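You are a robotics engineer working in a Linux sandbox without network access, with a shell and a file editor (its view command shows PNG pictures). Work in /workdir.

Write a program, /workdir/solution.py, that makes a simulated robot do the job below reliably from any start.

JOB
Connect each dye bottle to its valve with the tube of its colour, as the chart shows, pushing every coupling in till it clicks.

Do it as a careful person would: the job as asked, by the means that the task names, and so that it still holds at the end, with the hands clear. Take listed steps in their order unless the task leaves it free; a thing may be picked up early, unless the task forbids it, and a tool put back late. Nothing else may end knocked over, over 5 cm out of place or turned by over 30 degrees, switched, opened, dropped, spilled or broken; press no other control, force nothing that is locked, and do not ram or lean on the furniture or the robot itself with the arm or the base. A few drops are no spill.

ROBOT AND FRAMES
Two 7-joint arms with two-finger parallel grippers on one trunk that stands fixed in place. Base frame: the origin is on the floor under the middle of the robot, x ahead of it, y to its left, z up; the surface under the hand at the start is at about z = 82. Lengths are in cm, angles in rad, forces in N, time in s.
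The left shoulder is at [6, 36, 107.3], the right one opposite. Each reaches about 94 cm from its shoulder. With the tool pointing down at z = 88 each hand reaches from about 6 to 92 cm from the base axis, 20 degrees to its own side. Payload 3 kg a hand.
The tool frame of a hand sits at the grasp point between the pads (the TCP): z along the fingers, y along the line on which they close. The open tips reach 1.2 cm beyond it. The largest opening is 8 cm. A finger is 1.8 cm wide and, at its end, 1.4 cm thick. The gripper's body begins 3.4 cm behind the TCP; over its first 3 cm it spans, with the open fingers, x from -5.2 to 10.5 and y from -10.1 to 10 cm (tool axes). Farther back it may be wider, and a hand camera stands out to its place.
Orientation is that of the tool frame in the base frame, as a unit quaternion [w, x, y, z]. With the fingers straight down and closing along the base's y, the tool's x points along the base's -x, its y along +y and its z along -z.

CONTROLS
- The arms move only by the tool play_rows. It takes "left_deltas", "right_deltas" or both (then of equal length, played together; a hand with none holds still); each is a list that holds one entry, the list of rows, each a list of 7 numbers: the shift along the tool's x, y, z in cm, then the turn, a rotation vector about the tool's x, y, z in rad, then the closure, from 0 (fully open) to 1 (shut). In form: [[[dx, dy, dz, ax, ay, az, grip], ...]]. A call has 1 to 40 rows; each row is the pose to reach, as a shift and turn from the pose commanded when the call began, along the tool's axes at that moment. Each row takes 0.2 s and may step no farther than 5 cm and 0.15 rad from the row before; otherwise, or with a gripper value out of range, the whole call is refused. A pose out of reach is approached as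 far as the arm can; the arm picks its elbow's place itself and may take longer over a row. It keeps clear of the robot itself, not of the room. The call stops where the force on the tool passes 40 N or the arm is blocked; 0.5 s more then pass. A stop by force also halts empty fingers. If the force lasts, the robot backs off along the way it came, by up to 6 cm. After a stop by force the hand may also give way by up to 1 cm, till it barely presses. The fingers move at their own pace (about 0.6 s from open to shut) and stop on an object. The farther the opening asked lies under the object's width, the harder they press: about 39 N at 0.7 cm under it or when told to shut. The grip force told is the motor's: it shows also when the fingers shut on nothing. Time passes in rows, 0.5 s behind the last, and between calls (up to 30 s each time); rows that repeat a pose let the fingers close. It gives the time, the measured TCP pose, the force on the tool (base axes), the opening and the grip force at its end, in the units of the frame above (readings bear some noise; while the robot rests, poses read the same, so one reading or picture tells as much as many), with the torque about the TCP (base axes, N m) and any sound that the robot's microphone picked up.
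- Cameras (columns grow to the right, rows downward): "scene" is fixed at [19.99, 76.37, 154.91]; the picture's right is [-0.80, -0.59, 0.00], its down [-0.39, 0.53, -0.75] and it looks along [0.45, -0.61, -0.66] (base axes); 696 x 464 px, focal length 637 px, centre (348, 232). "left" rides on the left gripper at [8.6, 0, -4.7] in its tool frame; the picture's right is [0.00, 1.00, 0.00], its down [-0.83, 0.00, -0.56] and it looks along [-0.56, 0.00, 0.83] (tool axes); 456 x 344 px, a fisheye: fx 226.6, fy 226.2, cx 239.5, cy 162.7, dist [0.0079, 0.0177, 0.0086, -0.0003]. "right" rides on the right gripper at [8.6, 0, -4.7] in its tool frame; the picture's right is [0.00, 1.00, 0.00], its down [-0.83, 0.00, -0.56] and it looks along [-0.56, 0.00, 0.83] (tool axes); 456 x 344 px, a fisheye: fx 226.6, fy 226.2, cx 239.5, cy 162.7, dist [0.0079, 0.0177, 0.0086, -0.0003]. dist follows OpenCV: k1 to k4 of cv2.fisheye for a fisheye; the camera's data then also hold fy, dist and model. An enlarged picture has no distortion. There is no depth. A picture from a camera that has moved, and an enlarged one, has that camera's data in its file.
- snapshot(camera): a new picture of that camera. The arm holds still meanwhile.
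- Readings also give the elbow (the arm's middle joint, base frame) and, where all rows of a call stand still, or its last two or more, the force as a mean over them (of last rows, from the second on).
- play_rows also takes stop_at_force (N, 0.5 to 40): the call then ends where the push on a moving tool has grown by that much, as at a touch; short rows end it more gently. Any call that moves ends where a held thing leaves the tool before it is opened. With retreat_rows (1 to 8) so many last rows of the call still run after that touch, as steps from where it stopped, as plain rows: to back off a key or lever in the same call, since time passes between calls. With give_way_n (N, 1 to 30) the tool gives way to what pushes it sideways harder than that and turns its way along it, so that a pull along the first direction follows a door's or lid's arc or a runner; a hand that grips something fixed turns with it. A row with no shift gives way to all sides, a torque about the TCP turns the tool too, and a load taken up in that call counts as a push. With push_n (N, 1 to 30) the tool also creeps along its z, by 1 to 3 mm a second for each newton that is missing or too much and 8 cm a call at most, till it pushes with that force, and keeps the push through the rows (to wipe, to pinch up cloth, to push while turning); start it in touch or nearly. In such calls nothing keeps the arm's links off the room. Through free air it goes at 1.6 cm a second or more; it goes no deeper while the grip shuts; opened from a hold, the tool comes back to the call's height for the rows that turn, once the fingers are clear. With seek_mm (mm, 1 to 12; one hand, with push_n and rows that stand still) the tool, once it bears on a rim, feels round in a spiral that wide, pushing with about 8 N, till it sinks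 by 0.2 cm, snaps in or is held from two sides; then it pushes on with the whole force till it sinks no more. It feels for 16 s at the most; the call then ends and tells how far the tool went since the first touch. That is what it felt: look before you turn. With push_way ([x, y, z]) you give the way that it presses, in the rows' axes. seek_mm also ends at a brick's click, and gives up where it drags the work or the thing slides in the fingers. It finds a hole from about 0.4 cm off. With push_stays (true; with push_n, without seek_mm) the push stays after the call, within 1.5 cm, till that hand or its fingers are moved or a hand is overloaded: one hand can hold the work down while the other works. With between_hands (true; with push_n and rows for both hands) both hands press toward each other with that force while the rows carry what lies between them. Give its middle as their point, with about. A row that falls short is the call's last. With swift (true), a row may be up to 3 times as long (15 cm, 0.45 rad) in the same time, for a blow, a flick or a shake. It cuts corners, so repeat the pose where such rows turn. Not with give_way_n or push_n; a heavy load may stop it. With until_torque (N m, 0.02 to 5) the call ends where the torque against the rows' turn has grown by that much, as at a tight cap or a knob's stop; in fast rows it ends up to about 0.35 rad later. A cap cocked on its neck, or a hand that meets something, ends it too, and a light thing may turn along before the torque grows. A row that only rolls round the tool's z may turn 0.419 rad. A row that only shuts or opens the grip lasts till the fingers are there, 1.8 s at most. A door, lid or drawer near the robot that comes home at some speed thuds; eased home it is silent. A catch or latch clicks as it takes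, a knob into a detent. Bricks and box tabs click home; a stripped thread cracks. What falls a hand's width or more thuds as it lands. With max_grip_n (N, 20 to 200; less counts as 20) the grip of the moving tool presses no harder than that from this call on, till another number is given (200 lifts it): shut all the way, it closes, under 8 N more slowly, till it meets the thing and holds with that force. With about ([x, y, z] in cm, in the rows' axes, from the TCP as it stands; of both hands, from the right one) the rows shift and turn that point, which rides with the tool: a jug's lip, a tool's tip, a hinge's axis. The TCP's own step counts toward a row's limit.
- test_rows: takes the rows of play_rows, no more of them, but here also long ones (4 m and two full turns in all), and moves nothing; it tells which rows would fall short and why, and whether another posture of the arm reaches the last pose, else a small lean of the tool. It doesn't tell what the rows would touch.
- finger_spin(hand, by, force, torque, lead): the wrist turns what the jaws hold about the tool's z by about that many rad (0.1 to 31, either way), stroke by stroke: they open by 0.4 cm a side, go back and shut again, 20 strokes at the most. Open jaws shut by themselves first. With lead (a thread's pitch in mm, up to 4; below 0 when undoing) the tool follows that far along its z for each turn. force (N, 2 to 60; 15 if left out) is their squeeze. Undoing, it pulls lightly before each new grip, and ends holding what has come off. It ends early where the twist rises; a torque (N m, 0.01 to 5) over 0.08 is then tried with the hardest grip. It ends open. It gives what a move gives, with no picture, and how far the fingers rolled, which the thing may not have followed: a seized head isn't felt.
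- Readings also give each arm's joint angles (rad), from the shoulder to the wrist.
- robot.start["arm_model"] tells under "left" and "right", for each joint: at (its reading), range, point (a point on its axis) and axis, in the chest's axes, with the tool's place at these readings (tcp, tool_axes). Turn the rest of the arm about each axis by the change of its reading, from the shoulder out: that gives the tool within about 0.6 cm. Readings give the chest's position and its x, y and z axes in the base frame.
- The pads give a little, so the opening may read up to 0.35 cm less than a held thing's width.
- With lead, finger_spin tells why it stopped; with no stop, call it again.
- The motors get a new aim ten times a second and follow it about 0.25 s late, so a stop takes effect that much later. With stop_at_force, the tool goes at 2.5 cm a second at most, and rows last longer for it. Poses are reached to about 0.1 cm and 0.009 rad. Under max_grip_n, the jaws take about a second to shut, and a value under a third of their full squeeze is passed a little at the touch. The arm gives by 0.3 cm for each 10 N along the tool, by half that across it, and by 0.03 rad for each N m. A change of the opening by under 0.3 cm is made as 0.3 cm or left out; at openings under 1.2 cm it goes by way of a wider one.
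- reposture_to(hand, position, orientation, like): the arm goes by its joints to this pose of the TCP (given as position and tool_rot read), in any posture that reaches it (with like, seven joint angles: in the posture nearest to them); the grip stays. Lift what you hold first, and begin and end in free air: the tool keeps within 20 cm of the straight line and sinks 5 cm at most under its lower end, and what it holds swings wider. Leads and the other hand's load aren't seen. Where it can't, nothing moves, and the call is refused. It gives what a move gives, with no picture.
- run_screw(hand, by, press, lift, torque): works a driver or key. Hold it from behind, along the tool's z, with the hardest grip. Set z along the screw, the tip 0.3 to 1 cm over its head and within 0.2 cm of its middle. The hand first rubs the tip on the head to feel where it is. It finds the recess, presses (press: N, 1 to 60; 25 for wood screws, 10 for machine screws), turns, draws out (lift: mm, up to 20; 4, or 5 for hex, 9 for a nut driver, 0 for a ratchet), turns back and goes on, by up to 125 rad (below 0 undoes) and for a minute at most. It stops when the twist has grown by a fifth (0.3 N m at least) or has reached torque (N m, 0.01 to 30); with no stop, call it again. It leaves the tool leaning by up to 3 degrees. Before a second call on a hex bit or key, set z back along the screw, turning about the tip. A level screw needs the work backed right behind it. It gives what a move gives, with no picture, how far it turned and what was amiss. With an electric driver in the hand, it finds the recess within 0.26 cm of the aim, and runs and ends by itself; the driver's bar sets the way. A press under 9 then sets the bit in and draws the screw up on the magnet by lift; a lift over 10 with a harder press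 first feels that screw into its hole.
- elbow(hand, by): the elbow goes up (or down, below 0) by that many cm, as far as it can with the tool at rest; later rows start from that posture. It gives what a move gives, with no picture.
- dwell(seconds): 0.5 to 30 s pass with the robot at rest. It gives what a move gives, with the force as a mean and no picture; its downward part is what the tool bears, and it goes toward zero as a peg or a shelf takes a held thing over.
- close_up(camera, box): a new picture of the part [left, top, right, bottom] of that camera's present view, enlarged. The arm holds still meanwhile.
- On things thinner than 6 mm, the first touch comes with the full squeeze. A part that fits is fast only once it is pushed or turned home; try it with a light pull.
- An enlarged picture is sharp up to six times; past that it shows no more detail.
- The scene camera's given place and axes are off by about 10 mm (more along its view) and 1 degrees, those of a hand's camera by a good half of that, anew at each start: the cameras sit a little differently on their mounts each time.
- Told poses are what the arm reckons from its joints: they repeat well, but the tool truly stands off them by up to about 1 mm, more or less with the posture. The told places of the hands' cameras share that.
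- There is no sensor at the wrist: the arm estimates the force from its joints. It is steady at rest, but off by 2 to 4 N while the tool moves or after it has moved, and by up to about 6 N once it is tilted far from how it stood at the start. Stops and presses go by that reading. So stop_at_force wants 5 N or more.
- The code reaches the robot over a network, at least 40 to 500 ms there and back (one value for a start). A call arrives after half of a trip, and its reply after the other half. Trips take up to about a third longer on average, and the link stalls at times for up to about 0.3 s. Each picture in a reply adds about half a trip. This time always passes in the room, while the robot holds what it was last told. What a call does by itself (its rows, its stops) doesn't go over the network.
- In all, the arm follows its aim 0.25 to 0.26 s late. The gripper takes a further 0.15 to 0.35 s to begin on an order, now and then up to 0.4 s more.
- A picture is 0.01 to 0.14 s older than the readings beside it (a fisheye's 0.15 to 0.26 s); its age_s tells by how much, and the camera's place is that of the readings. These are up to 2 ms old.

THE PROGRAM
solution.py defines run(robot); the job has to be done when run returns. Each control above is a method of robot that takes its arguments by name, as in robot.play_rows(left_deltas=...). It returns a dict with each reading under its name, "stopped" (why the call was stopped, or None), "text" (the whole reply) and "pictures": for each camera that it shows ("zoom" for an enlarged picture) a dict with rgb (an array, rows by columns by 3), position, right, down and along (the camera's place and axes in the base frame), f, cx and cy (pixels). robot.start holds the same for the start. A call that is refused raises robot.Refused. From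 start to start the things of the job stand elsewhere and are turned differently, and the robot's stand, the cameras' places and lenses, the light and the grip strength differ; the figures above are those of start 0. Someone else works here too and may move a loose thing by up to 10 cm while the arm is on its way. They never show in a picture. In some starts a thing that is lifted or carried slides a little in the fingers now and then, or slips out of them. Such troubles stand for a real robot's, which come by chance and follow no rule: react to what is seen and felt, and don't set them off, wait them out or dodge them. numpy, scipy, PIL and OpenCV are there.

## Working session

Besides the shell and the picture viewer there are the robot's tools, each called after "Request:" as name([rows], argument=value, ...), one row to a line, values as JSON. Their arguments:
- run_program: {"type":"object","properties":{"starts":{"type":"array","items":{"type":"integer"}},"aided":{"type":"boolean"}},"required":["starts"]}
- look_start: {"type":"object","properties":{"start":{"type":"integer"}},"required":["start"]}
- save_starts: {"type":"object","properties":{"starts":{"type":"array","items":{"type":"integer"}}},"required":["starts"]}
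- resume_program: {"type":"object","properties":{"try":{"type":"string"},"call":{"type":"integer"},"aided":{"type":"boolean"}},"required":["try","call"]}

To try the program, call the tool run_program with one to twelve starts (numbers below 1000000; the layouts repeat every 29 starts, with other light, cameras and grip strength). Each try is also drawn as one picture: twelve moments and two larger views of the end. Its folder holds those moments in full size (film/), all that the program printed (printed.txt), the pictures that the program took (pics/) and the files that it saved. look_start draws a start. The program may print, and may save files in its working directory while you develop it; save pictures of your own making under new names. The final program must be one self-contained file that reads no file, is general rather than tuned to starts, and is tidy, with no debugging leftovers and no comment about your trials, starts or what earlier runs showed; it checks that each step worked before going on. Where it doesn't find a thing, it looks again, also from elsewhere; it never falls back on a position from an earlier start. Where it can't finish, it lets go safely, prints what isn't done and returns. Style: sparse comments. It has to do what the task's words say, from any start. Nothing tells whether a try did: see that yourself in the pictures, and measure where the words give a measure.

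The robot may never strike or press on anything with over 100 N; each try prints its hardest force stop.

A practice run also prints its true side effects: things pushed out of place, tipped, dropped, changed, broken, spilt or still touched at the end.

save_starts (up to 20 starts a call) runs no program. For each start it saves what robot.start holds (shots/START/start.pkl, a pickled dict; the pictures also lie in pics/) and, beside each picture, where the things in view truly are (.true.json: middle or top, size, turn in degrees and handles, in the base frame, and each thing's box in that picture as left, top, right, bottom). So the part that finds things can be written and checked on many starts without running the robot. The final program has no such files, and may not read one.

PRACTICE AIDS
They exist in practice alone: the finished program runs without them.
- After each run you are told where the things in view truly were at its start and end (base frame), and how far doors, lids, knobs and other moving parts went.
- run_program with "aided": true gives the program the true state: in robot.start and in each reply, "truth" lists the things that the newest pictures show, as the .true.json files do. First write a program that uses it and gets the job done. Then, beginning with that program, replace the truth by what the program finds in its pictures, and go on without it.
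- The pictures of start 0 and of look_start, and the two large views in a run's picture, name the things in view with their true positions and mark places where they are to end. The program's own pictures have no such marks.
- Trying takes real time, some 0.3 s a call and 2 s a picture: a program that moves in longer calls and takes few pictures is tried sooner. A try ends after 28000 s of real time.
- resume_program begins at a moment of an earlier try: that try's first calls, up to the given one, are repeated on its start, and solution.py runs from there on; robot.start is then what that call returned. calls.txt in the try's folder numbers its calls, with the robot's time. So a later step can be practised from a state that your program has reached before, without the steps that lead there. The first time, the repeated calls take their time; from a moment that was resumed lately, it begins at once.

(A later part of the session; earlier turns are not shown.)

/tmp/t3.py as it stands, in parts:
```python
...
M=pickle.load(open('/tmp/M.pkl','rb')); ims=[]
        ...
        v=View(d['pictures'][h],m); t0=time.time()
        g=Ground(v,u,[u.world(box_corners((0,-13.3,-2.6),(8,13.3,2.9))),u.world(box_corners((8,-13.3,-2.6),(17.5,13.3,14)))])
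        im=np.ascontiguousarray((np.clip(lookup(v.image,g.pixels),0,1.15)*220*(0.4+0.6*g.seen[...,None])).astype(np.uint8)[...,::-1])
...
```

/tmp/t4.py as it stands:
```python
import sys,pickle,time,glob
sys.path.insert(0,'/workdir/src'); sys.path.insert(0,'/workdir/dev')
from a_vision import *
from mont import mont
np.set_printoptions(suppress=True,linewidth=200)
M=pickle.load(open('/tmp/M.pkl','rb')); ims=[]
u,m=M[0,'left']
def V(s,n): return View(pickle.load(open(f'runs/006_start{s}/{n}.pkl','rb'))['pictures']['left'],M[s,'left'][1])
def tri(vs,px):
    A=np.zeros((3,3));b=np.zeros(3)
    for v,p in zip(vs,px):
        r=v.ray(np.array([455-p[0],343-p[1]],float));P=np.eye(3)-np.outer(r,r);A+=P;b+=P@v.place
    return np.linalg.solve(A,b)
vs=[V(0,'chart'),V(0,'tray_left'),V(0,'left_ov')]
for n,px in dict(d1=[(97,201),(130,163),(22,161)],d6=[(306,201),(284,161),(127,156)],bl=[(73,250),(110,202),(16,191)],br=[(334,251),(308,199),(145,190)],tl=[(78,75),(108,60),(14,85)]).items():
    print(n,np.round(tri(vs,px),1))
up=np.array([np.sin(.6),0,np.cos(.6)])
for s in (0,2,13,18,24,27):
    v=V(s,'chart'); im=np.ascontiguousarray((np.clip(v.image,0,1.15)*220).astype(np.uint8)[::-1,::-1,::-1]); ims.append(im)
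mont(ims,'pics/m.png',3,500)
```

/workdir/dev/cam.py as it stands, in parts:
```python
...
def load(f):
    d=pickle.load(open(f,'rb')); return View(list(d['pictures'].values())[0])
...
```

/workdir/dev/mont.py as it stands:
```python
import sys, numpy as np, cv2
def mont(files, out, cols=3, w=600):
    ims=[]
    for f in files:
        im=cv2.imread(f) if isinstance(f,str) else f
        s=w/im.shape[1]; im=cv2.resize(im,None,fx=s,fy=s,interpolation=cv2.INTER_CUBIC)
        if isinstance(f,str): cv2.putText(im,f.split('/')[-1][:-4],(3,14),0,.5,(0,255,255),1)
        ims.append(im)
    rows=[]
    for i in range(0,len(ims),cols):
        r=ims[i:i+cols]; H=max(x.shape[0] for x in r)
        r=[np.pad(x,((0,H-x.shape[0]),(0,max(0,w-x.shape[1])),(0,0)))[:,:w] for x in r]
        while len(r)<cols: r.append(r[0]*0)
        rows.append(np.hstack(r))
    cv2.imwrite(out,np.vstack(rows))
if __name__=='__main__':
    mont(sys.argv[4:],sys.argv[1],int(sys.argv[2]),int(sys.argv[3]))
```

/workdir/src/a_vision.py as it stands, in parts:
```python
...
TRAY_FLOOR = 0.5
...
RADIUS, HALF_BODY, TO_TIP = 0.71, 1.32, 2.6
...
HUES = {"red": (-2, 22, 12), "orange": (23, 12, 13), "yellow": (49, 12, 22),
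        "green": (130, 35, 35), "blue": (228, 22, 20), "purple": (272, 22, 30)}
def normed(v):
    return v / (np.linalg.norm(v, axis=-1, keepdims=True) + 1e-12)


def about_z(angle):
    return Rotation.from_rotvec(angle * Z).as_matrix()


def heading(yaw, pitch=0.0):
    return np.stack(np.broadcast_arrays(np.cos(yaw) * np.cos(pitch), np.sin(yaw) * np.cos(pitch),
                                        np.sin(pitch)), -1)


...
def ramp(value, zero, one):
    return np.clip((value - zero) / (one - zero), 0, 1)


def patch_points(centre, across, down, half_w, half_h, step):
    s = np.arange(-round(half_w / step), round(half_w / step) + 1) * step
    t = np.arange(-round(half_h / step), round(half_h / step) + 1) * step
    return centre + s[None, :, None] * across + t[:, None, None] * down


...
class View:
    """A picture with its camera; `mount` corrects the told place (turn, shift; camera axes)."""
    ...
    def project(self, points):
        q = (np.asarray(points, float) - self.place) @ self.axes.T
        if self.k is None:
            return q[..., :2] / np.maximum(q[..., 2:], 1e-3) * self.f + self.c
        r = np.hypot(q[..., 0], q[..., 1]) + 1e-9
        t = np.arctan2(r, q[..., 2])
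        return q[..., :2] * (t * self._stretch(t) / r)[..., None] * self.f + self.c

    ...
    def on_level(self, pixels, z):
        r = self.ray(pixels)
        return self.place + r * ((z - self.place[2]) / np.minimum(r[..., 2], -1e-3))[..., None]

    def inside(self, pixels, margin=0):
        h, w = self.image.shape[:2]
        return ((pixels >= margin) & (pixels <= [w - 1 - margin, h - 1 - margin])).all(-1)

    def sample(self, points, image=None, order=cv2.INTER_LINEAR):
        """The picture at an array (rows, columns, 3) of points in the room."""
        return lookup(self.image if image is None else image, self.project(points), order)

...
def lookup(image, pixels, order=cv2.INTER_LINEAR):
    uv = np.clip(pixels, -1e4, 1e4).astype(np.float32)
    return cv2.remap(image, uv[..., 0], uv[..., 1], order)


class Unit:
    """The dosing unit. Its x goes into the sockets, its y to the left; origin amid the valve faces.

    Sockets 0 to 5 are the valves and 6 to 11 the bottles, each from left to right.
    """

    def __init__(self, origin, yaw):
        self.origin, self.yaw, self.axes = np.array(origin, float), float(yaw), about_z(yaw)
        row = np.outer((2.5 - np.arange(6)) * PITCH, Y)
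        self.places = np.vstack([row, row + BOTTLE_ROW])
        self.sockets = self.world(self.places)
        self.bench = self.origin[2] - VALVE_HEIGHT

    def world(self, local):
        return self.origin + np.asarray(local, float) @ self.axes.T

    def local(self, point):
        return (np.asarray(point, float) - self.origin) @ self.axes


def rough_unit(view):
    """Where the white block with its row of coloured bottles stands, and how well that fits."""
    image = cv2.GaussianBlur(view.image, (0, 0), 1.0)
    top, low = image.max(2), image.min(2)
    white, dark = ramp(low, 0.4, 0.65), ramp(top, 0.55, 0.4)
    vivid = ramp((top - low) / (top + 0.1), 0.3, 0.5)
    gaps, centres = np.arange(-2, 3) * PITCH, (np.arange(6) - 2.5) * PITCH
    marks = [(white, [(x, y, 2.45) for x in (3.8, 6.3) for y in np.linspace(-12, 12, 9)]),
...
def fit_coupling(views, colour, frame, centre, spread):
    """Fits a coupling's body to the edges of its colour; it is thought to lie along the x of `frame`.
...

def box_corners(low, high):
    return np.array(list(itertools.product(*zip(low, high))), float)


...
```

View /workdir/pics/m.png

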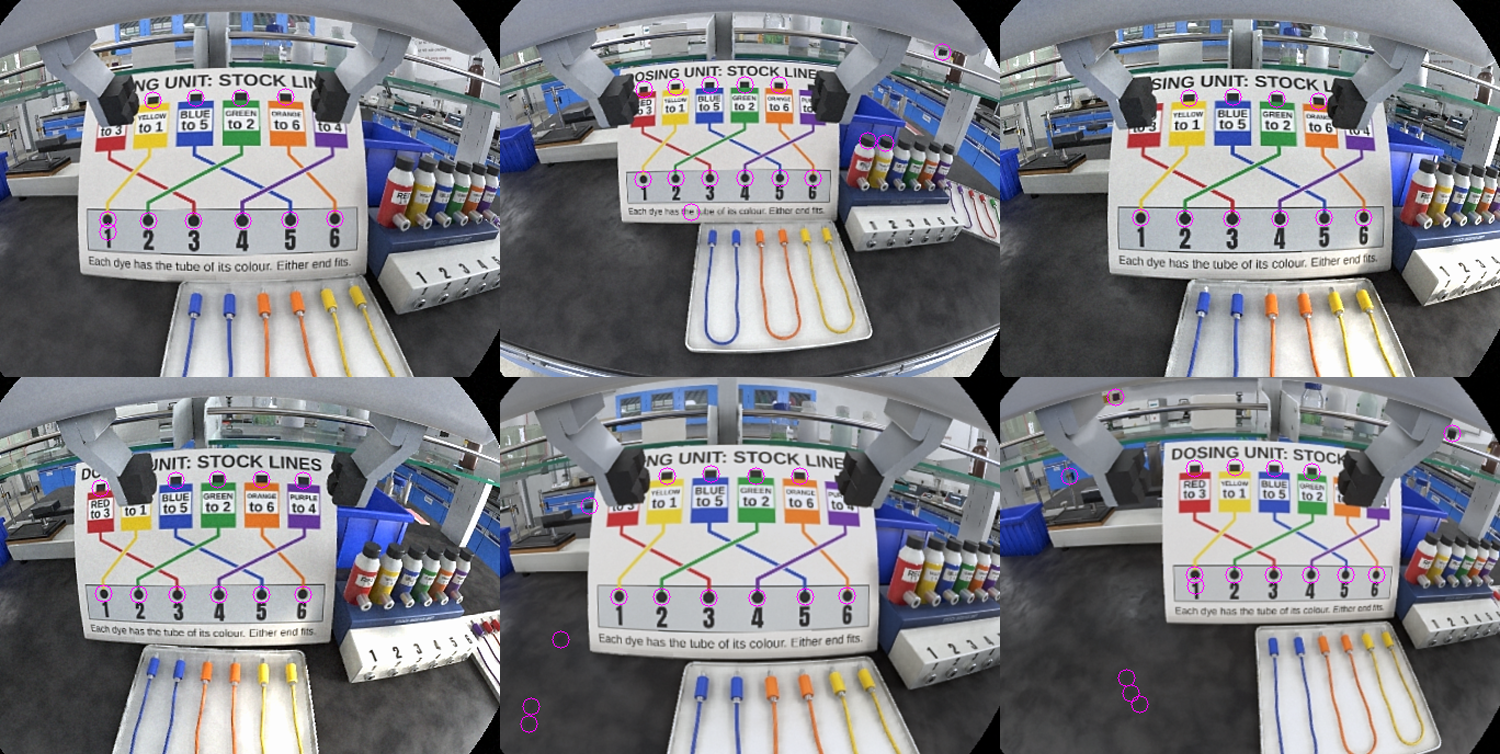

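```bash
cd /workdir; python - <<'EOF'
s=open('src/a_vision.py').read()
s=s[:s.index('def box_corners')]
s=s.replace('''class Unit:
''','''class Solid:
    """A box from `low` to `high` in a frame of its own."""

    def __init__(self, origin, axes, low, high):
        self.origin, self.axes, self.low, self.high = origin, axes, np.array(low), np.array(high)

    def gap(self, points):
        q = (points - self.origin) @ self.axes
        out = np.maximum(self.low - q, q - self.high)
        return np.linalg.norm(np.maximum(out, 0), axis=-1) + np.minimum(out.max(-1), 0)

    def hides(self, eye, points, margin=0.25):
        start, way = (eye - self.origin) @ self.axes, (points - eye) @ self.axes + 1e-9
        a, b = (self.low - margin - start) / way, (self.high + margin - start) / way
        enter, leave = np.minimum(a, b).max(-1), np.maximum(a, b).min(-1)
        return (enter < leave) & (enter < 1) & (leave > 0)


class Unit:
''')
s=s.replace('''        return (np.asarray(point, float) - self.origin) @ self.axes

''','''        return (np.asarray(point, float) - self.origin) @ self.axes

    def solids(self, plugged):
        boxes = [((0.6, -13, -2.6), (8, 13, 2.8)), ((0, -11.4, -0.9), (0.6, 11.4, 0.9)),
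                 ((8, -13, -2.6), (17.5, 13, 4.2)), ((8.3, -11.4, 4.2), (10.3, 11.4, 7.1)),
                 ((10.3, -12.5, 4.2), (14.3, 12.5, 11.5)), ((10.8, -12, 11.5), (13.8, 12, 13.8))]
        boxes += [(self.places[s] - [3.5, 0.7, 0.7], self.places[s] + [0, 0.7, 0.7]) for s in plugged]
        return [Solid(self.origin, self.axes, *box) for box in boxes]

''')
s+='''def bottle_colours(view, unit):
    """The colours of the dyes from left to right, or None if they are not all plain to see."""
    spots = np.array([[[10.6, y + dy, z] for dy in (-1.2, -0.9, 0.9, 1.2) for z in (6.6, 7.2, 7.8)]
                      for y in unit.places[6:, 1]])
    return sorted_colours(view, unit.world(spots), lambda tints: tints.mean(-1))


def sorted_colours(view, spots, strength):
    table = np.array([strength(view.sample(spots, view.tint(colour))) for colour in HUES]).T
    chosen = linear_sum_assignment(-table)[1]
    if (chosen == table.argmax(1)).all() and table.max(1).min() > 0.06:
        return [list(HUES)[n] for n in chosen]
    return None


def read_chart(view, bench):
    """The colour of the line that ends at each of the chart's six valve dots, and the chart's board."""
    pitch, height, lean = 6.35, 7.6, 0.55
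    grey = view.image.max(2)
    match = np.zeros_like(grey)
    for radius in (2.5, 3.5, 4.5, 6):
        n = int(np.ceil(1.7 * radius))
        dot = ramp(np.hypot(*np.mgrid[-n:n + 1, -n:n + 1]), radius - 1, radius + 1).astype(np.float32)
        padded = cv2.copyMakeBorder(grey, n, n, n, n, cv2.BORDER_REPLICATE)
        match = np.maximum(match, cv2.matchTemplate(padded, dot, cv2.TM_CCOEFF_NORMED))
    peaks = np.argwhere((match == cv2.dilate(match, np.ones((7, 7)))) & (match > 0.75) & (grey < 0.5))
    dots = view.on_level(peaks[np.argsort(-match[tuple(peaks.T)])[:40], ::-1], bench + height)
    for first, last in itertools.permutations(dots, 2):
        span = first - last
        if abs(np.linalg.norm(span) / (5 * pitch) - 1) > 0.12 or span[1] < abs(span[0]):
            continue
        off = np.linalg.norm(np.linspace(first, last, 6)[:, None] - dots, axis=-1)
        if off.min(1).max() > 0.9:
            continue
        row, left = dots[off.argmin(1)], normed(span)
        up = np.cos(lean) * Z + np.sin(lean) * np.cross(left, Z)
        stub = patch_points(1.4 * up, left, up, 0.4, 0.3, 0.1).reshape(-1, 3)
        colours = sorted_colours(view, row[:, None] + stub, lambda tints: np.percentile(tints, 75, axis=-1))
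        if colours:
            axes = np.column_stack([np.cross(left, up), left, up])
            return colours, Solid(row.mean(0), axes, (0, -21, -9), (8, 21, 22))
    return None, None


class Ground:
    """The bench seen from above in one picture, less what the solids hide."""

    STEP = 0.15

    def __init__(self, view, unit, solids):
        self.view = view
        centre = np.array([unit.origin[0] + 2, view.place[1], unit.bench + RADIUS + TRAY_FLOOR / 2])
        self.points = patch_points(centre, Y, X, 36, 28, self.STEP)
        self.pixels = view.project(self.points)
        coarse = self.points[::2, ::2]
        hidden = np.any([solid.hides(view.place, coarse) for solid in solids], axis=0)
        hidden = hidden.repeat(2, 0).repeat(2, 1)[:self.points.shape[0], :self.points.shape[1]]
        self.seen = view.inside(self.pixels) & ~hidden
        self.tints = {colour: lookup(view.tint(colour), self.pixels) * self.seen for colour in HUES}

    def at(self, image, points):
        cells = (np.asarray(points)[..., 1::-1] - self.points[0, 0, 1::-1]) / self.STEP
        flat = lookup(image.astype(np.float32), cells.reshape(-1, cells.shape[-2], 2))
        return flat.reshape(cells.shape[:-1])

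    def couplings(self, colour):
        """The couplings of that colour that lie about, as (middle, axis towards the stem)."""
        tint = self.tints[colour]
        thick = cv2.morphologyEx(tint, cv2.MORPH_OPEN, disc(3))
        thick = cv2.GaussianBlur(thick * (cv2.morphologyEx(tint, cv2.MORPH_OPEN, disc(13)) < 0.08), (0, 0), 3)
        peaks = np.argwhere((thick == cv2.dilate(thick, disc(4))) & (thick > 0.1))
        found = []
        for i, j in sorted(peaks, key=lambda p: -thick[tuple(p)])[:8]:
            if any(np.linalg.norm((self.points[i, j] - middle)[:2]) < 1.2 for middle, _ in found):
                continue
            strength = np.minimum(tint / thick[i, j], 1)
            centre, yaw = self._likeliest(strength, self.points[i, j])
            middle, axis, shown = fit_coupling([self.view], colour, about_z(yaw), centre,
                                               [0.4, 0.3, 0.15, 0.2, 0.05])
            if shown > 0.6 and self._tube_behind(strength, middle, axis) > 0.2:
                found.append((middle, axis))
        return found

    def _likeliest(self, strength, near):
        yaws = np.radians(np.arange(0, 180, 10))
        axes, sides = heading(yaws)[:, None], heading(yaws + np.pi / 2)[:, None]

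        def mean(centre, across):
            a, b = (m.reshape(-1, 1) for m in np.meshgrid(np.linspace(-1.15, 1.15, 7), across))
            return self.at(strength, centre + a * axes + b * sides).mean(1)

        centres = [near + [*shift, 0] for shift in itertools.product(np.linspace(-0.6, 0.6, 5), repeat=2)]
        score = np.array([mean(c, (-0.45, 0, 0.45)) - 0.7 * mean(c, (-1.15, 1.15)) for c in centres])
        i, j = np.unravel_index(score.argmax(), score.shape)
        ways = (yaws[j], yaws[j] + np.pi)
        return centres[i], max(ways, key=lambda yaw: self._tube_behind(strength, centres[i], heading(yaw)))

    def _tube_behind(self, strength, middle, axis):
        back, swing = np.meshgrid(np.linspace(2.6, 4.1, 6), np.linspace(-0.3, 0.3, 13), indexing="ij")
        points = middle - back[..., None] * heading(np.arctan2(axis[1], axis[0]) + swing)
        return self.at(strength, points).max(1).mean()


def disc(radius):
    return cv2.getStructuringElement(cv2.MORPH_ELLIPSE, (2 * radius + 1, 2 * radius + 1))
'''
open('src/a_vision.py','w').write(s)
t=open('/tmp/t3.py').read()
t=t.replace("g=Ground(v,u,[u.world(box_corners((0,-13.3,-2.6),(8,13.3,2.9))),u.world(box_corners((8,-13.3,-2.6),(17.5,13.3,14)))])",
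"""cv=View(pickle.load(open(f'runs/006_start{s}/chart.pkl','rb'))['pictures']['left'],M[s,'left'][1]); cols,board=read_chart(cv,u.bench)
        bv=View(pickle.load(open(f'runs/006_start{s}/{h}_0.pkl','rb'))['pictures'][h],m)
        print([c[0] for c in cols],np.round(u.local(board.origin),1),bottle_colours(bv,u)); t0=time.time()
        g=Ground(v,u,u.solids([])+[board])""")
open('/tmp/t3.py','w').write(t)
EOF
python /tmp/t3.py
```

```text
['y', 'g', 'r', 'p', 'b', 'o'] [12.7 35.   5. ] ['red', 'yellow', 'blue', 'green', 'orange', 'purple']
0 left 0.9s o[ 0.5 -0.1 -0.1] 0 o[ 0.5 -0.1 -0.1] -2 y[ 0.5 -0.2 -0.1] -2 y[ 0.5 -0.1 -0.1] 0 b[ 0.5 -0.  -0.2] 0 b[ 0.5  0.1 -0.2] 1
['y', 'g', 'r', 'p', 'b', 'o'] [12.7 35.   5. ] ['red', 'yellow', 'blue', 'green', 'orange', 'purple']
0 right 0.8s r[ 0.7 -0.1 -0.3] 9 r[ 0.6 -0.1 -0.4] 4
['y', 'g', 'r', 'p', 'b', 'o'] [11.4 35.5  5. ] ['red', 'yellow', 'blue', 'green', 'orange', 'purple']
2 left 1.2s o[ 0.5 -0.2 -0.2] -3 o[ 0.5 -0.1 -0.2] -3 y[ 0.4 -0.1 -0.2] -4 y[ 0.4 -0.1 -0.2] -2 b[ 0.6 -0.1 -0.3] -1 b[ 0.5 -0.1 -0.3] -1 b[-27.7 -20.2  -0.2] 96 b[-27.7  -3.9  -0.2] 88 b[-28.2  26.2  -0.1] 94 b[-27.8  -9.3  -0.2] 93 b[-28.1  32.9   0. ] 93 b[-28.2  30.8  -0. ] 92
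['y', 'g', 'r', 'p', 'b', 'o'] [11.3 35.5  5. ] ['red', 'yellow', 'blue', 'green', 'orange', 'purple']
2 right 1.3s r[ 0.7 -0.1 -0.3] -2 r[ 0.8 -0.1 -0.3] 0 b[-28.2 -48.9  -0.2] 99 b[-28.2 -48.1  -0.3] 98 b[-26.1 -52.8  -0.2] 94 b[-26.1 -55.1  -0.1] 94 b[-25.6 -46.   -0.4] 90
['y', 'g', 'r', 'p', 'b', 'o'] [12.7 35.1  5. ] None
13 left 0.7s o[ 0.2 -0.1 -0.2] 0 o[ 0.2 -0.2 -0.2] 1 y[ 0.3 -0.1 -0.2] 0 y[ 0.2 -0.2 -0.1] 0 b[ 0.2  0.  -0.2] 0 b[ 0.3 -0.  -0.2] 0
['y', 'g', 'r', 'p', 'b', 'o'] [12.7 35.1  5. ] None
13 right 0.9s r[ 0.2 -0.  -0.2] 0 r[ 0.2 -0.1 -0.2] 0 g[ 0.3 -0.1 -0.3] 0 g[ 0.4 -0.1 -0.3] 0 p? p?
['y', 'g', 'r', 'p', 'b', 'o'] [12.6 35.   5. ] ['red', 'yellow', 'blue', 'green', 'orange', 'purple']
18 left 1.4s o[ 0.6 -0.3 -0.3] -4 o[ 0.7 -0.2 -0.3] -5 y[ 0.6 -0.4 -0.3] -7 y[ 0.5 -0.3 -0.3] -4 b[ 0.7 -0.2 -0.3] -6 b[ 0.7 -0.2 -0.4] -5 b[-27.5  19.9  -0.2] 89 b[-27.5  24.5  -0.2] 92 b[-27.5  16.1  -0.3] 88 b[-27.5  21.8  -0.2] 91 b[-27.5  27.5  -0.2] 91 b[-27.5  15.5  -0.2] 88
['y', 'g', 'r', 'p', 'b', 'o'] [12.6 35.   5. ] ['red', 'yellow', 'blue', 'green', 'orange', 'purple']
18 right 1.4s b[-27.6 -43.7  -0.2] 89 b[-27.5 -71.5  -0.2] -85 b[-27.6 -52.6  -0.2] 91 b[-27.6 -54.1  -0.2] 89 b[-27.6 -58.   -0.2] 95 b[-27.6 -68.4  -0.2] 91 b[-27.6 -41.4  -0.2] 89 b[-27.6 -61.5  -0.2] 93
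['y', 'g', 'r', 'p', 'b', 'o'] [12.7 35.   5. ] ['red', 'yellow', 'blue', 'green', 'orange', 'purple']
24 left 0.7s o[ 0.4 -0.2 -0.1] -1 o[ 0.3 -0.2 -0.1] 0 y[ 0.3 -0.1 -0.1] 2 y[ 0.3 -0.2 -0.1] -1 b[ 0.4 -0.1 -0.2] -1 b[ 0.4 -0.1 -0.2] 0
['y', 'g', 'r', 'p', 'b', 'o'] [13.1 35.   5. ] ['red', 'yellow', 'blue', 'green', 'orange', 'purple']
24 right 0.7s r[ 0.6 -0.2 -0.5] 0 r[ 0.7 -0.2 -0.5] 1 g[ 0.7 -0.3 -0.6] -3 p?
['y', 'g', 'r', 'p', 'b', 'o'] [14.2 35.4  5. ] ['red', 'yellow', 'blue', 'green', 'orange', 'purple']
27 left 1.2s o[ 0.7 -0.1 -0.1] -4 o[ 0.8 -0.1 -0.2] -1 y[ 0.7 -0.1 -0.1] -4 y[ 0.7 -0.1 -0.1] -4 b[ 0.8 -0.1 -0.2] -1 b[-29.4   0.2  -0.1] 90 b[ 0.9  0.  -0.2] -2 b[-29.5  33.3   0.3] 85
['y', 'g', 'r', 'p', 'b', 'o'] [14.2 35.5  5. ] ['red', 'yellow', 'blue', 'green', 'orange', 'purple']
27 right 1.4s b[-29.3 -34.2  -0.2] 52 b[-29.1 -73.1  -0.2] -91 b[-28.9 -67.5  -0.2] 87 b[-29.  -69.4  -0.2] 93
```

View /workdir/pics/m.png

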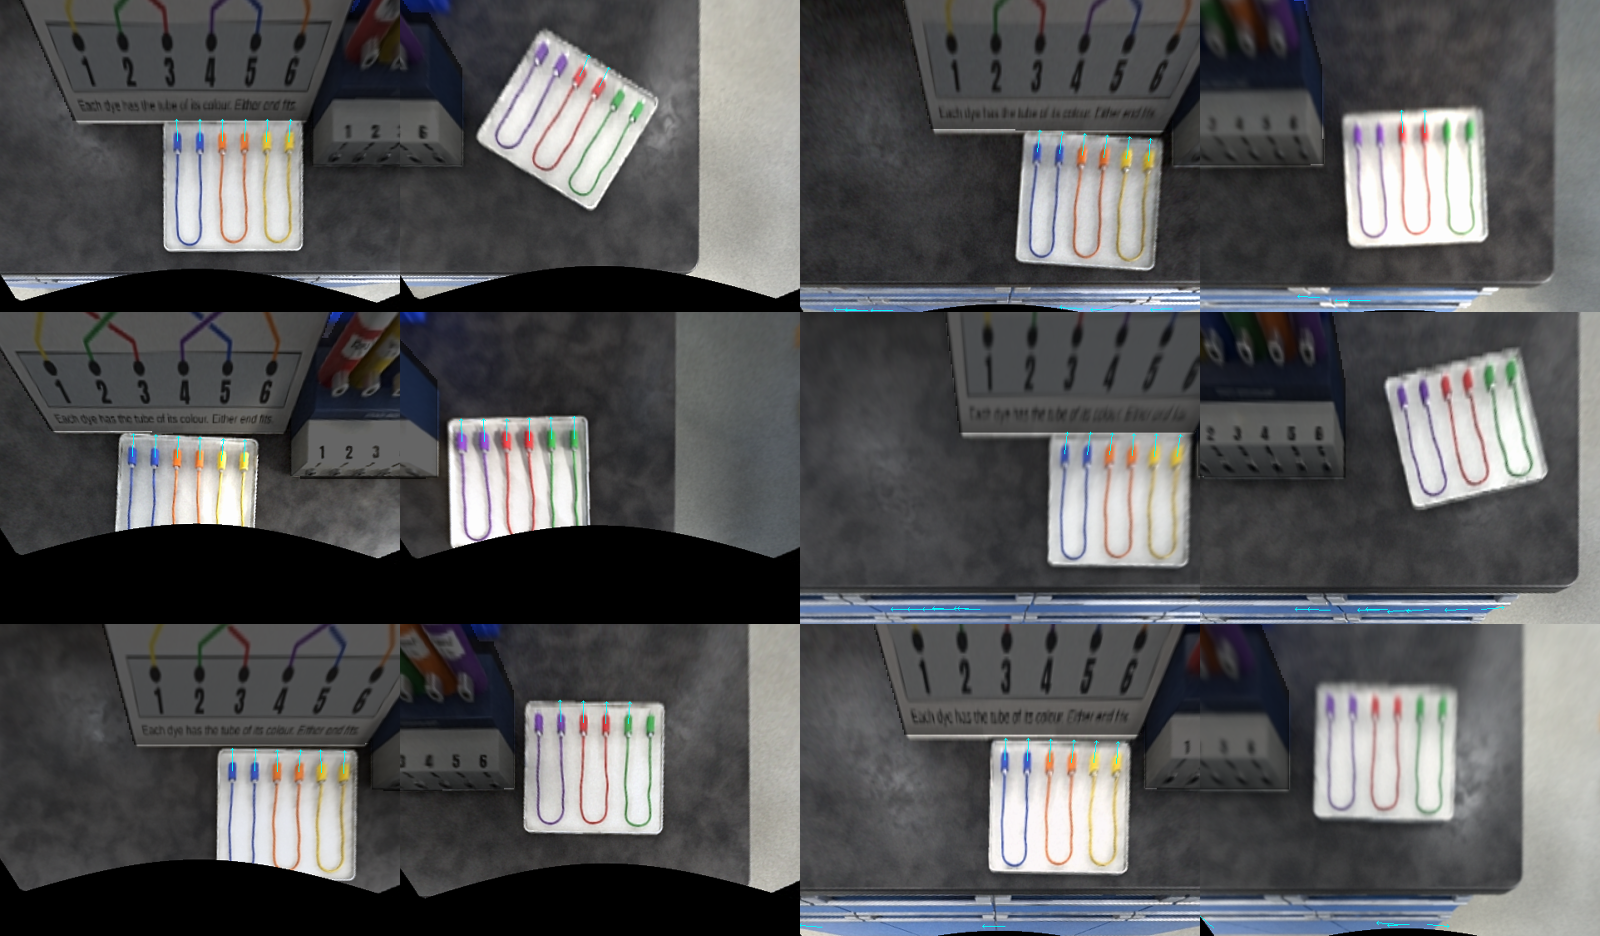

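```bash
cd /workdir; cat > /tmp/t6.py <<'EOF'
exec(open('/tmp/t4.py').read().split("vs=[")[0])
for s in (0,13,18,24):
    for n in ('left_0','left_3'):
        v=V(s,n); u=M[s,'left'][0]
        spots = u.world(np.array([[[10.6, y + dy, z] for dy in (-1.2, -0.9, 0.9, 1.2) for z in (6.6, 7.2, 7.8)] for y in u.places[6:, 1]]))
        table = np.array([v.sample(spots, v.tint(colour)).mean(-1) for colour in HUES]).T
        print(s,n,np.round(table.max(1),2),table.argmax(1))
        P=u.world(patch_points(np.array([10.5,0,8.]),-Y,-Z,13,5,0.05))
        ims.append(np.ascontiguousarray((np.clip(v.sample(P),0,1.15)*220).astype(np.uint8)[:,:,::-1]))
mont(ims,'pics/m.png',2,520)
EOF
python /tmp/t6.py
```

```text
0 left_0 [0.24 0.42 0.26 0.18 0.43 0.09] [0 2 4 3 1 5]
0 left_3 [0.28 0.37 0.23 0.17 0.37 0.18] [0 2 4 3 1 5]
13 left_0 [0.29 0.39 0.24 0.17 0.34 0.  ] [0 2 4 3 1 0]
13 left_3 [0.28 0.42 0.26 0.16 0.35 0.19] [0 2 4 3 1 5]
18 left_0 [0.3  0.41 0.24 0.19 0.39 0.2 ] [0 2 4 3 1 5]
18 left_3 [0.24 0.34 0.2  0.14 0.34 0.14] [0 2 4 3 1 5]
24 left_0 [0.27 0.47 0.26 0.18 0.43 0.14] [0 2 4 3 1 5]
24 left_3 [0.29 0.42 0.26 0.16 0.39 0.17] [0 2 4 3 1 5]
```

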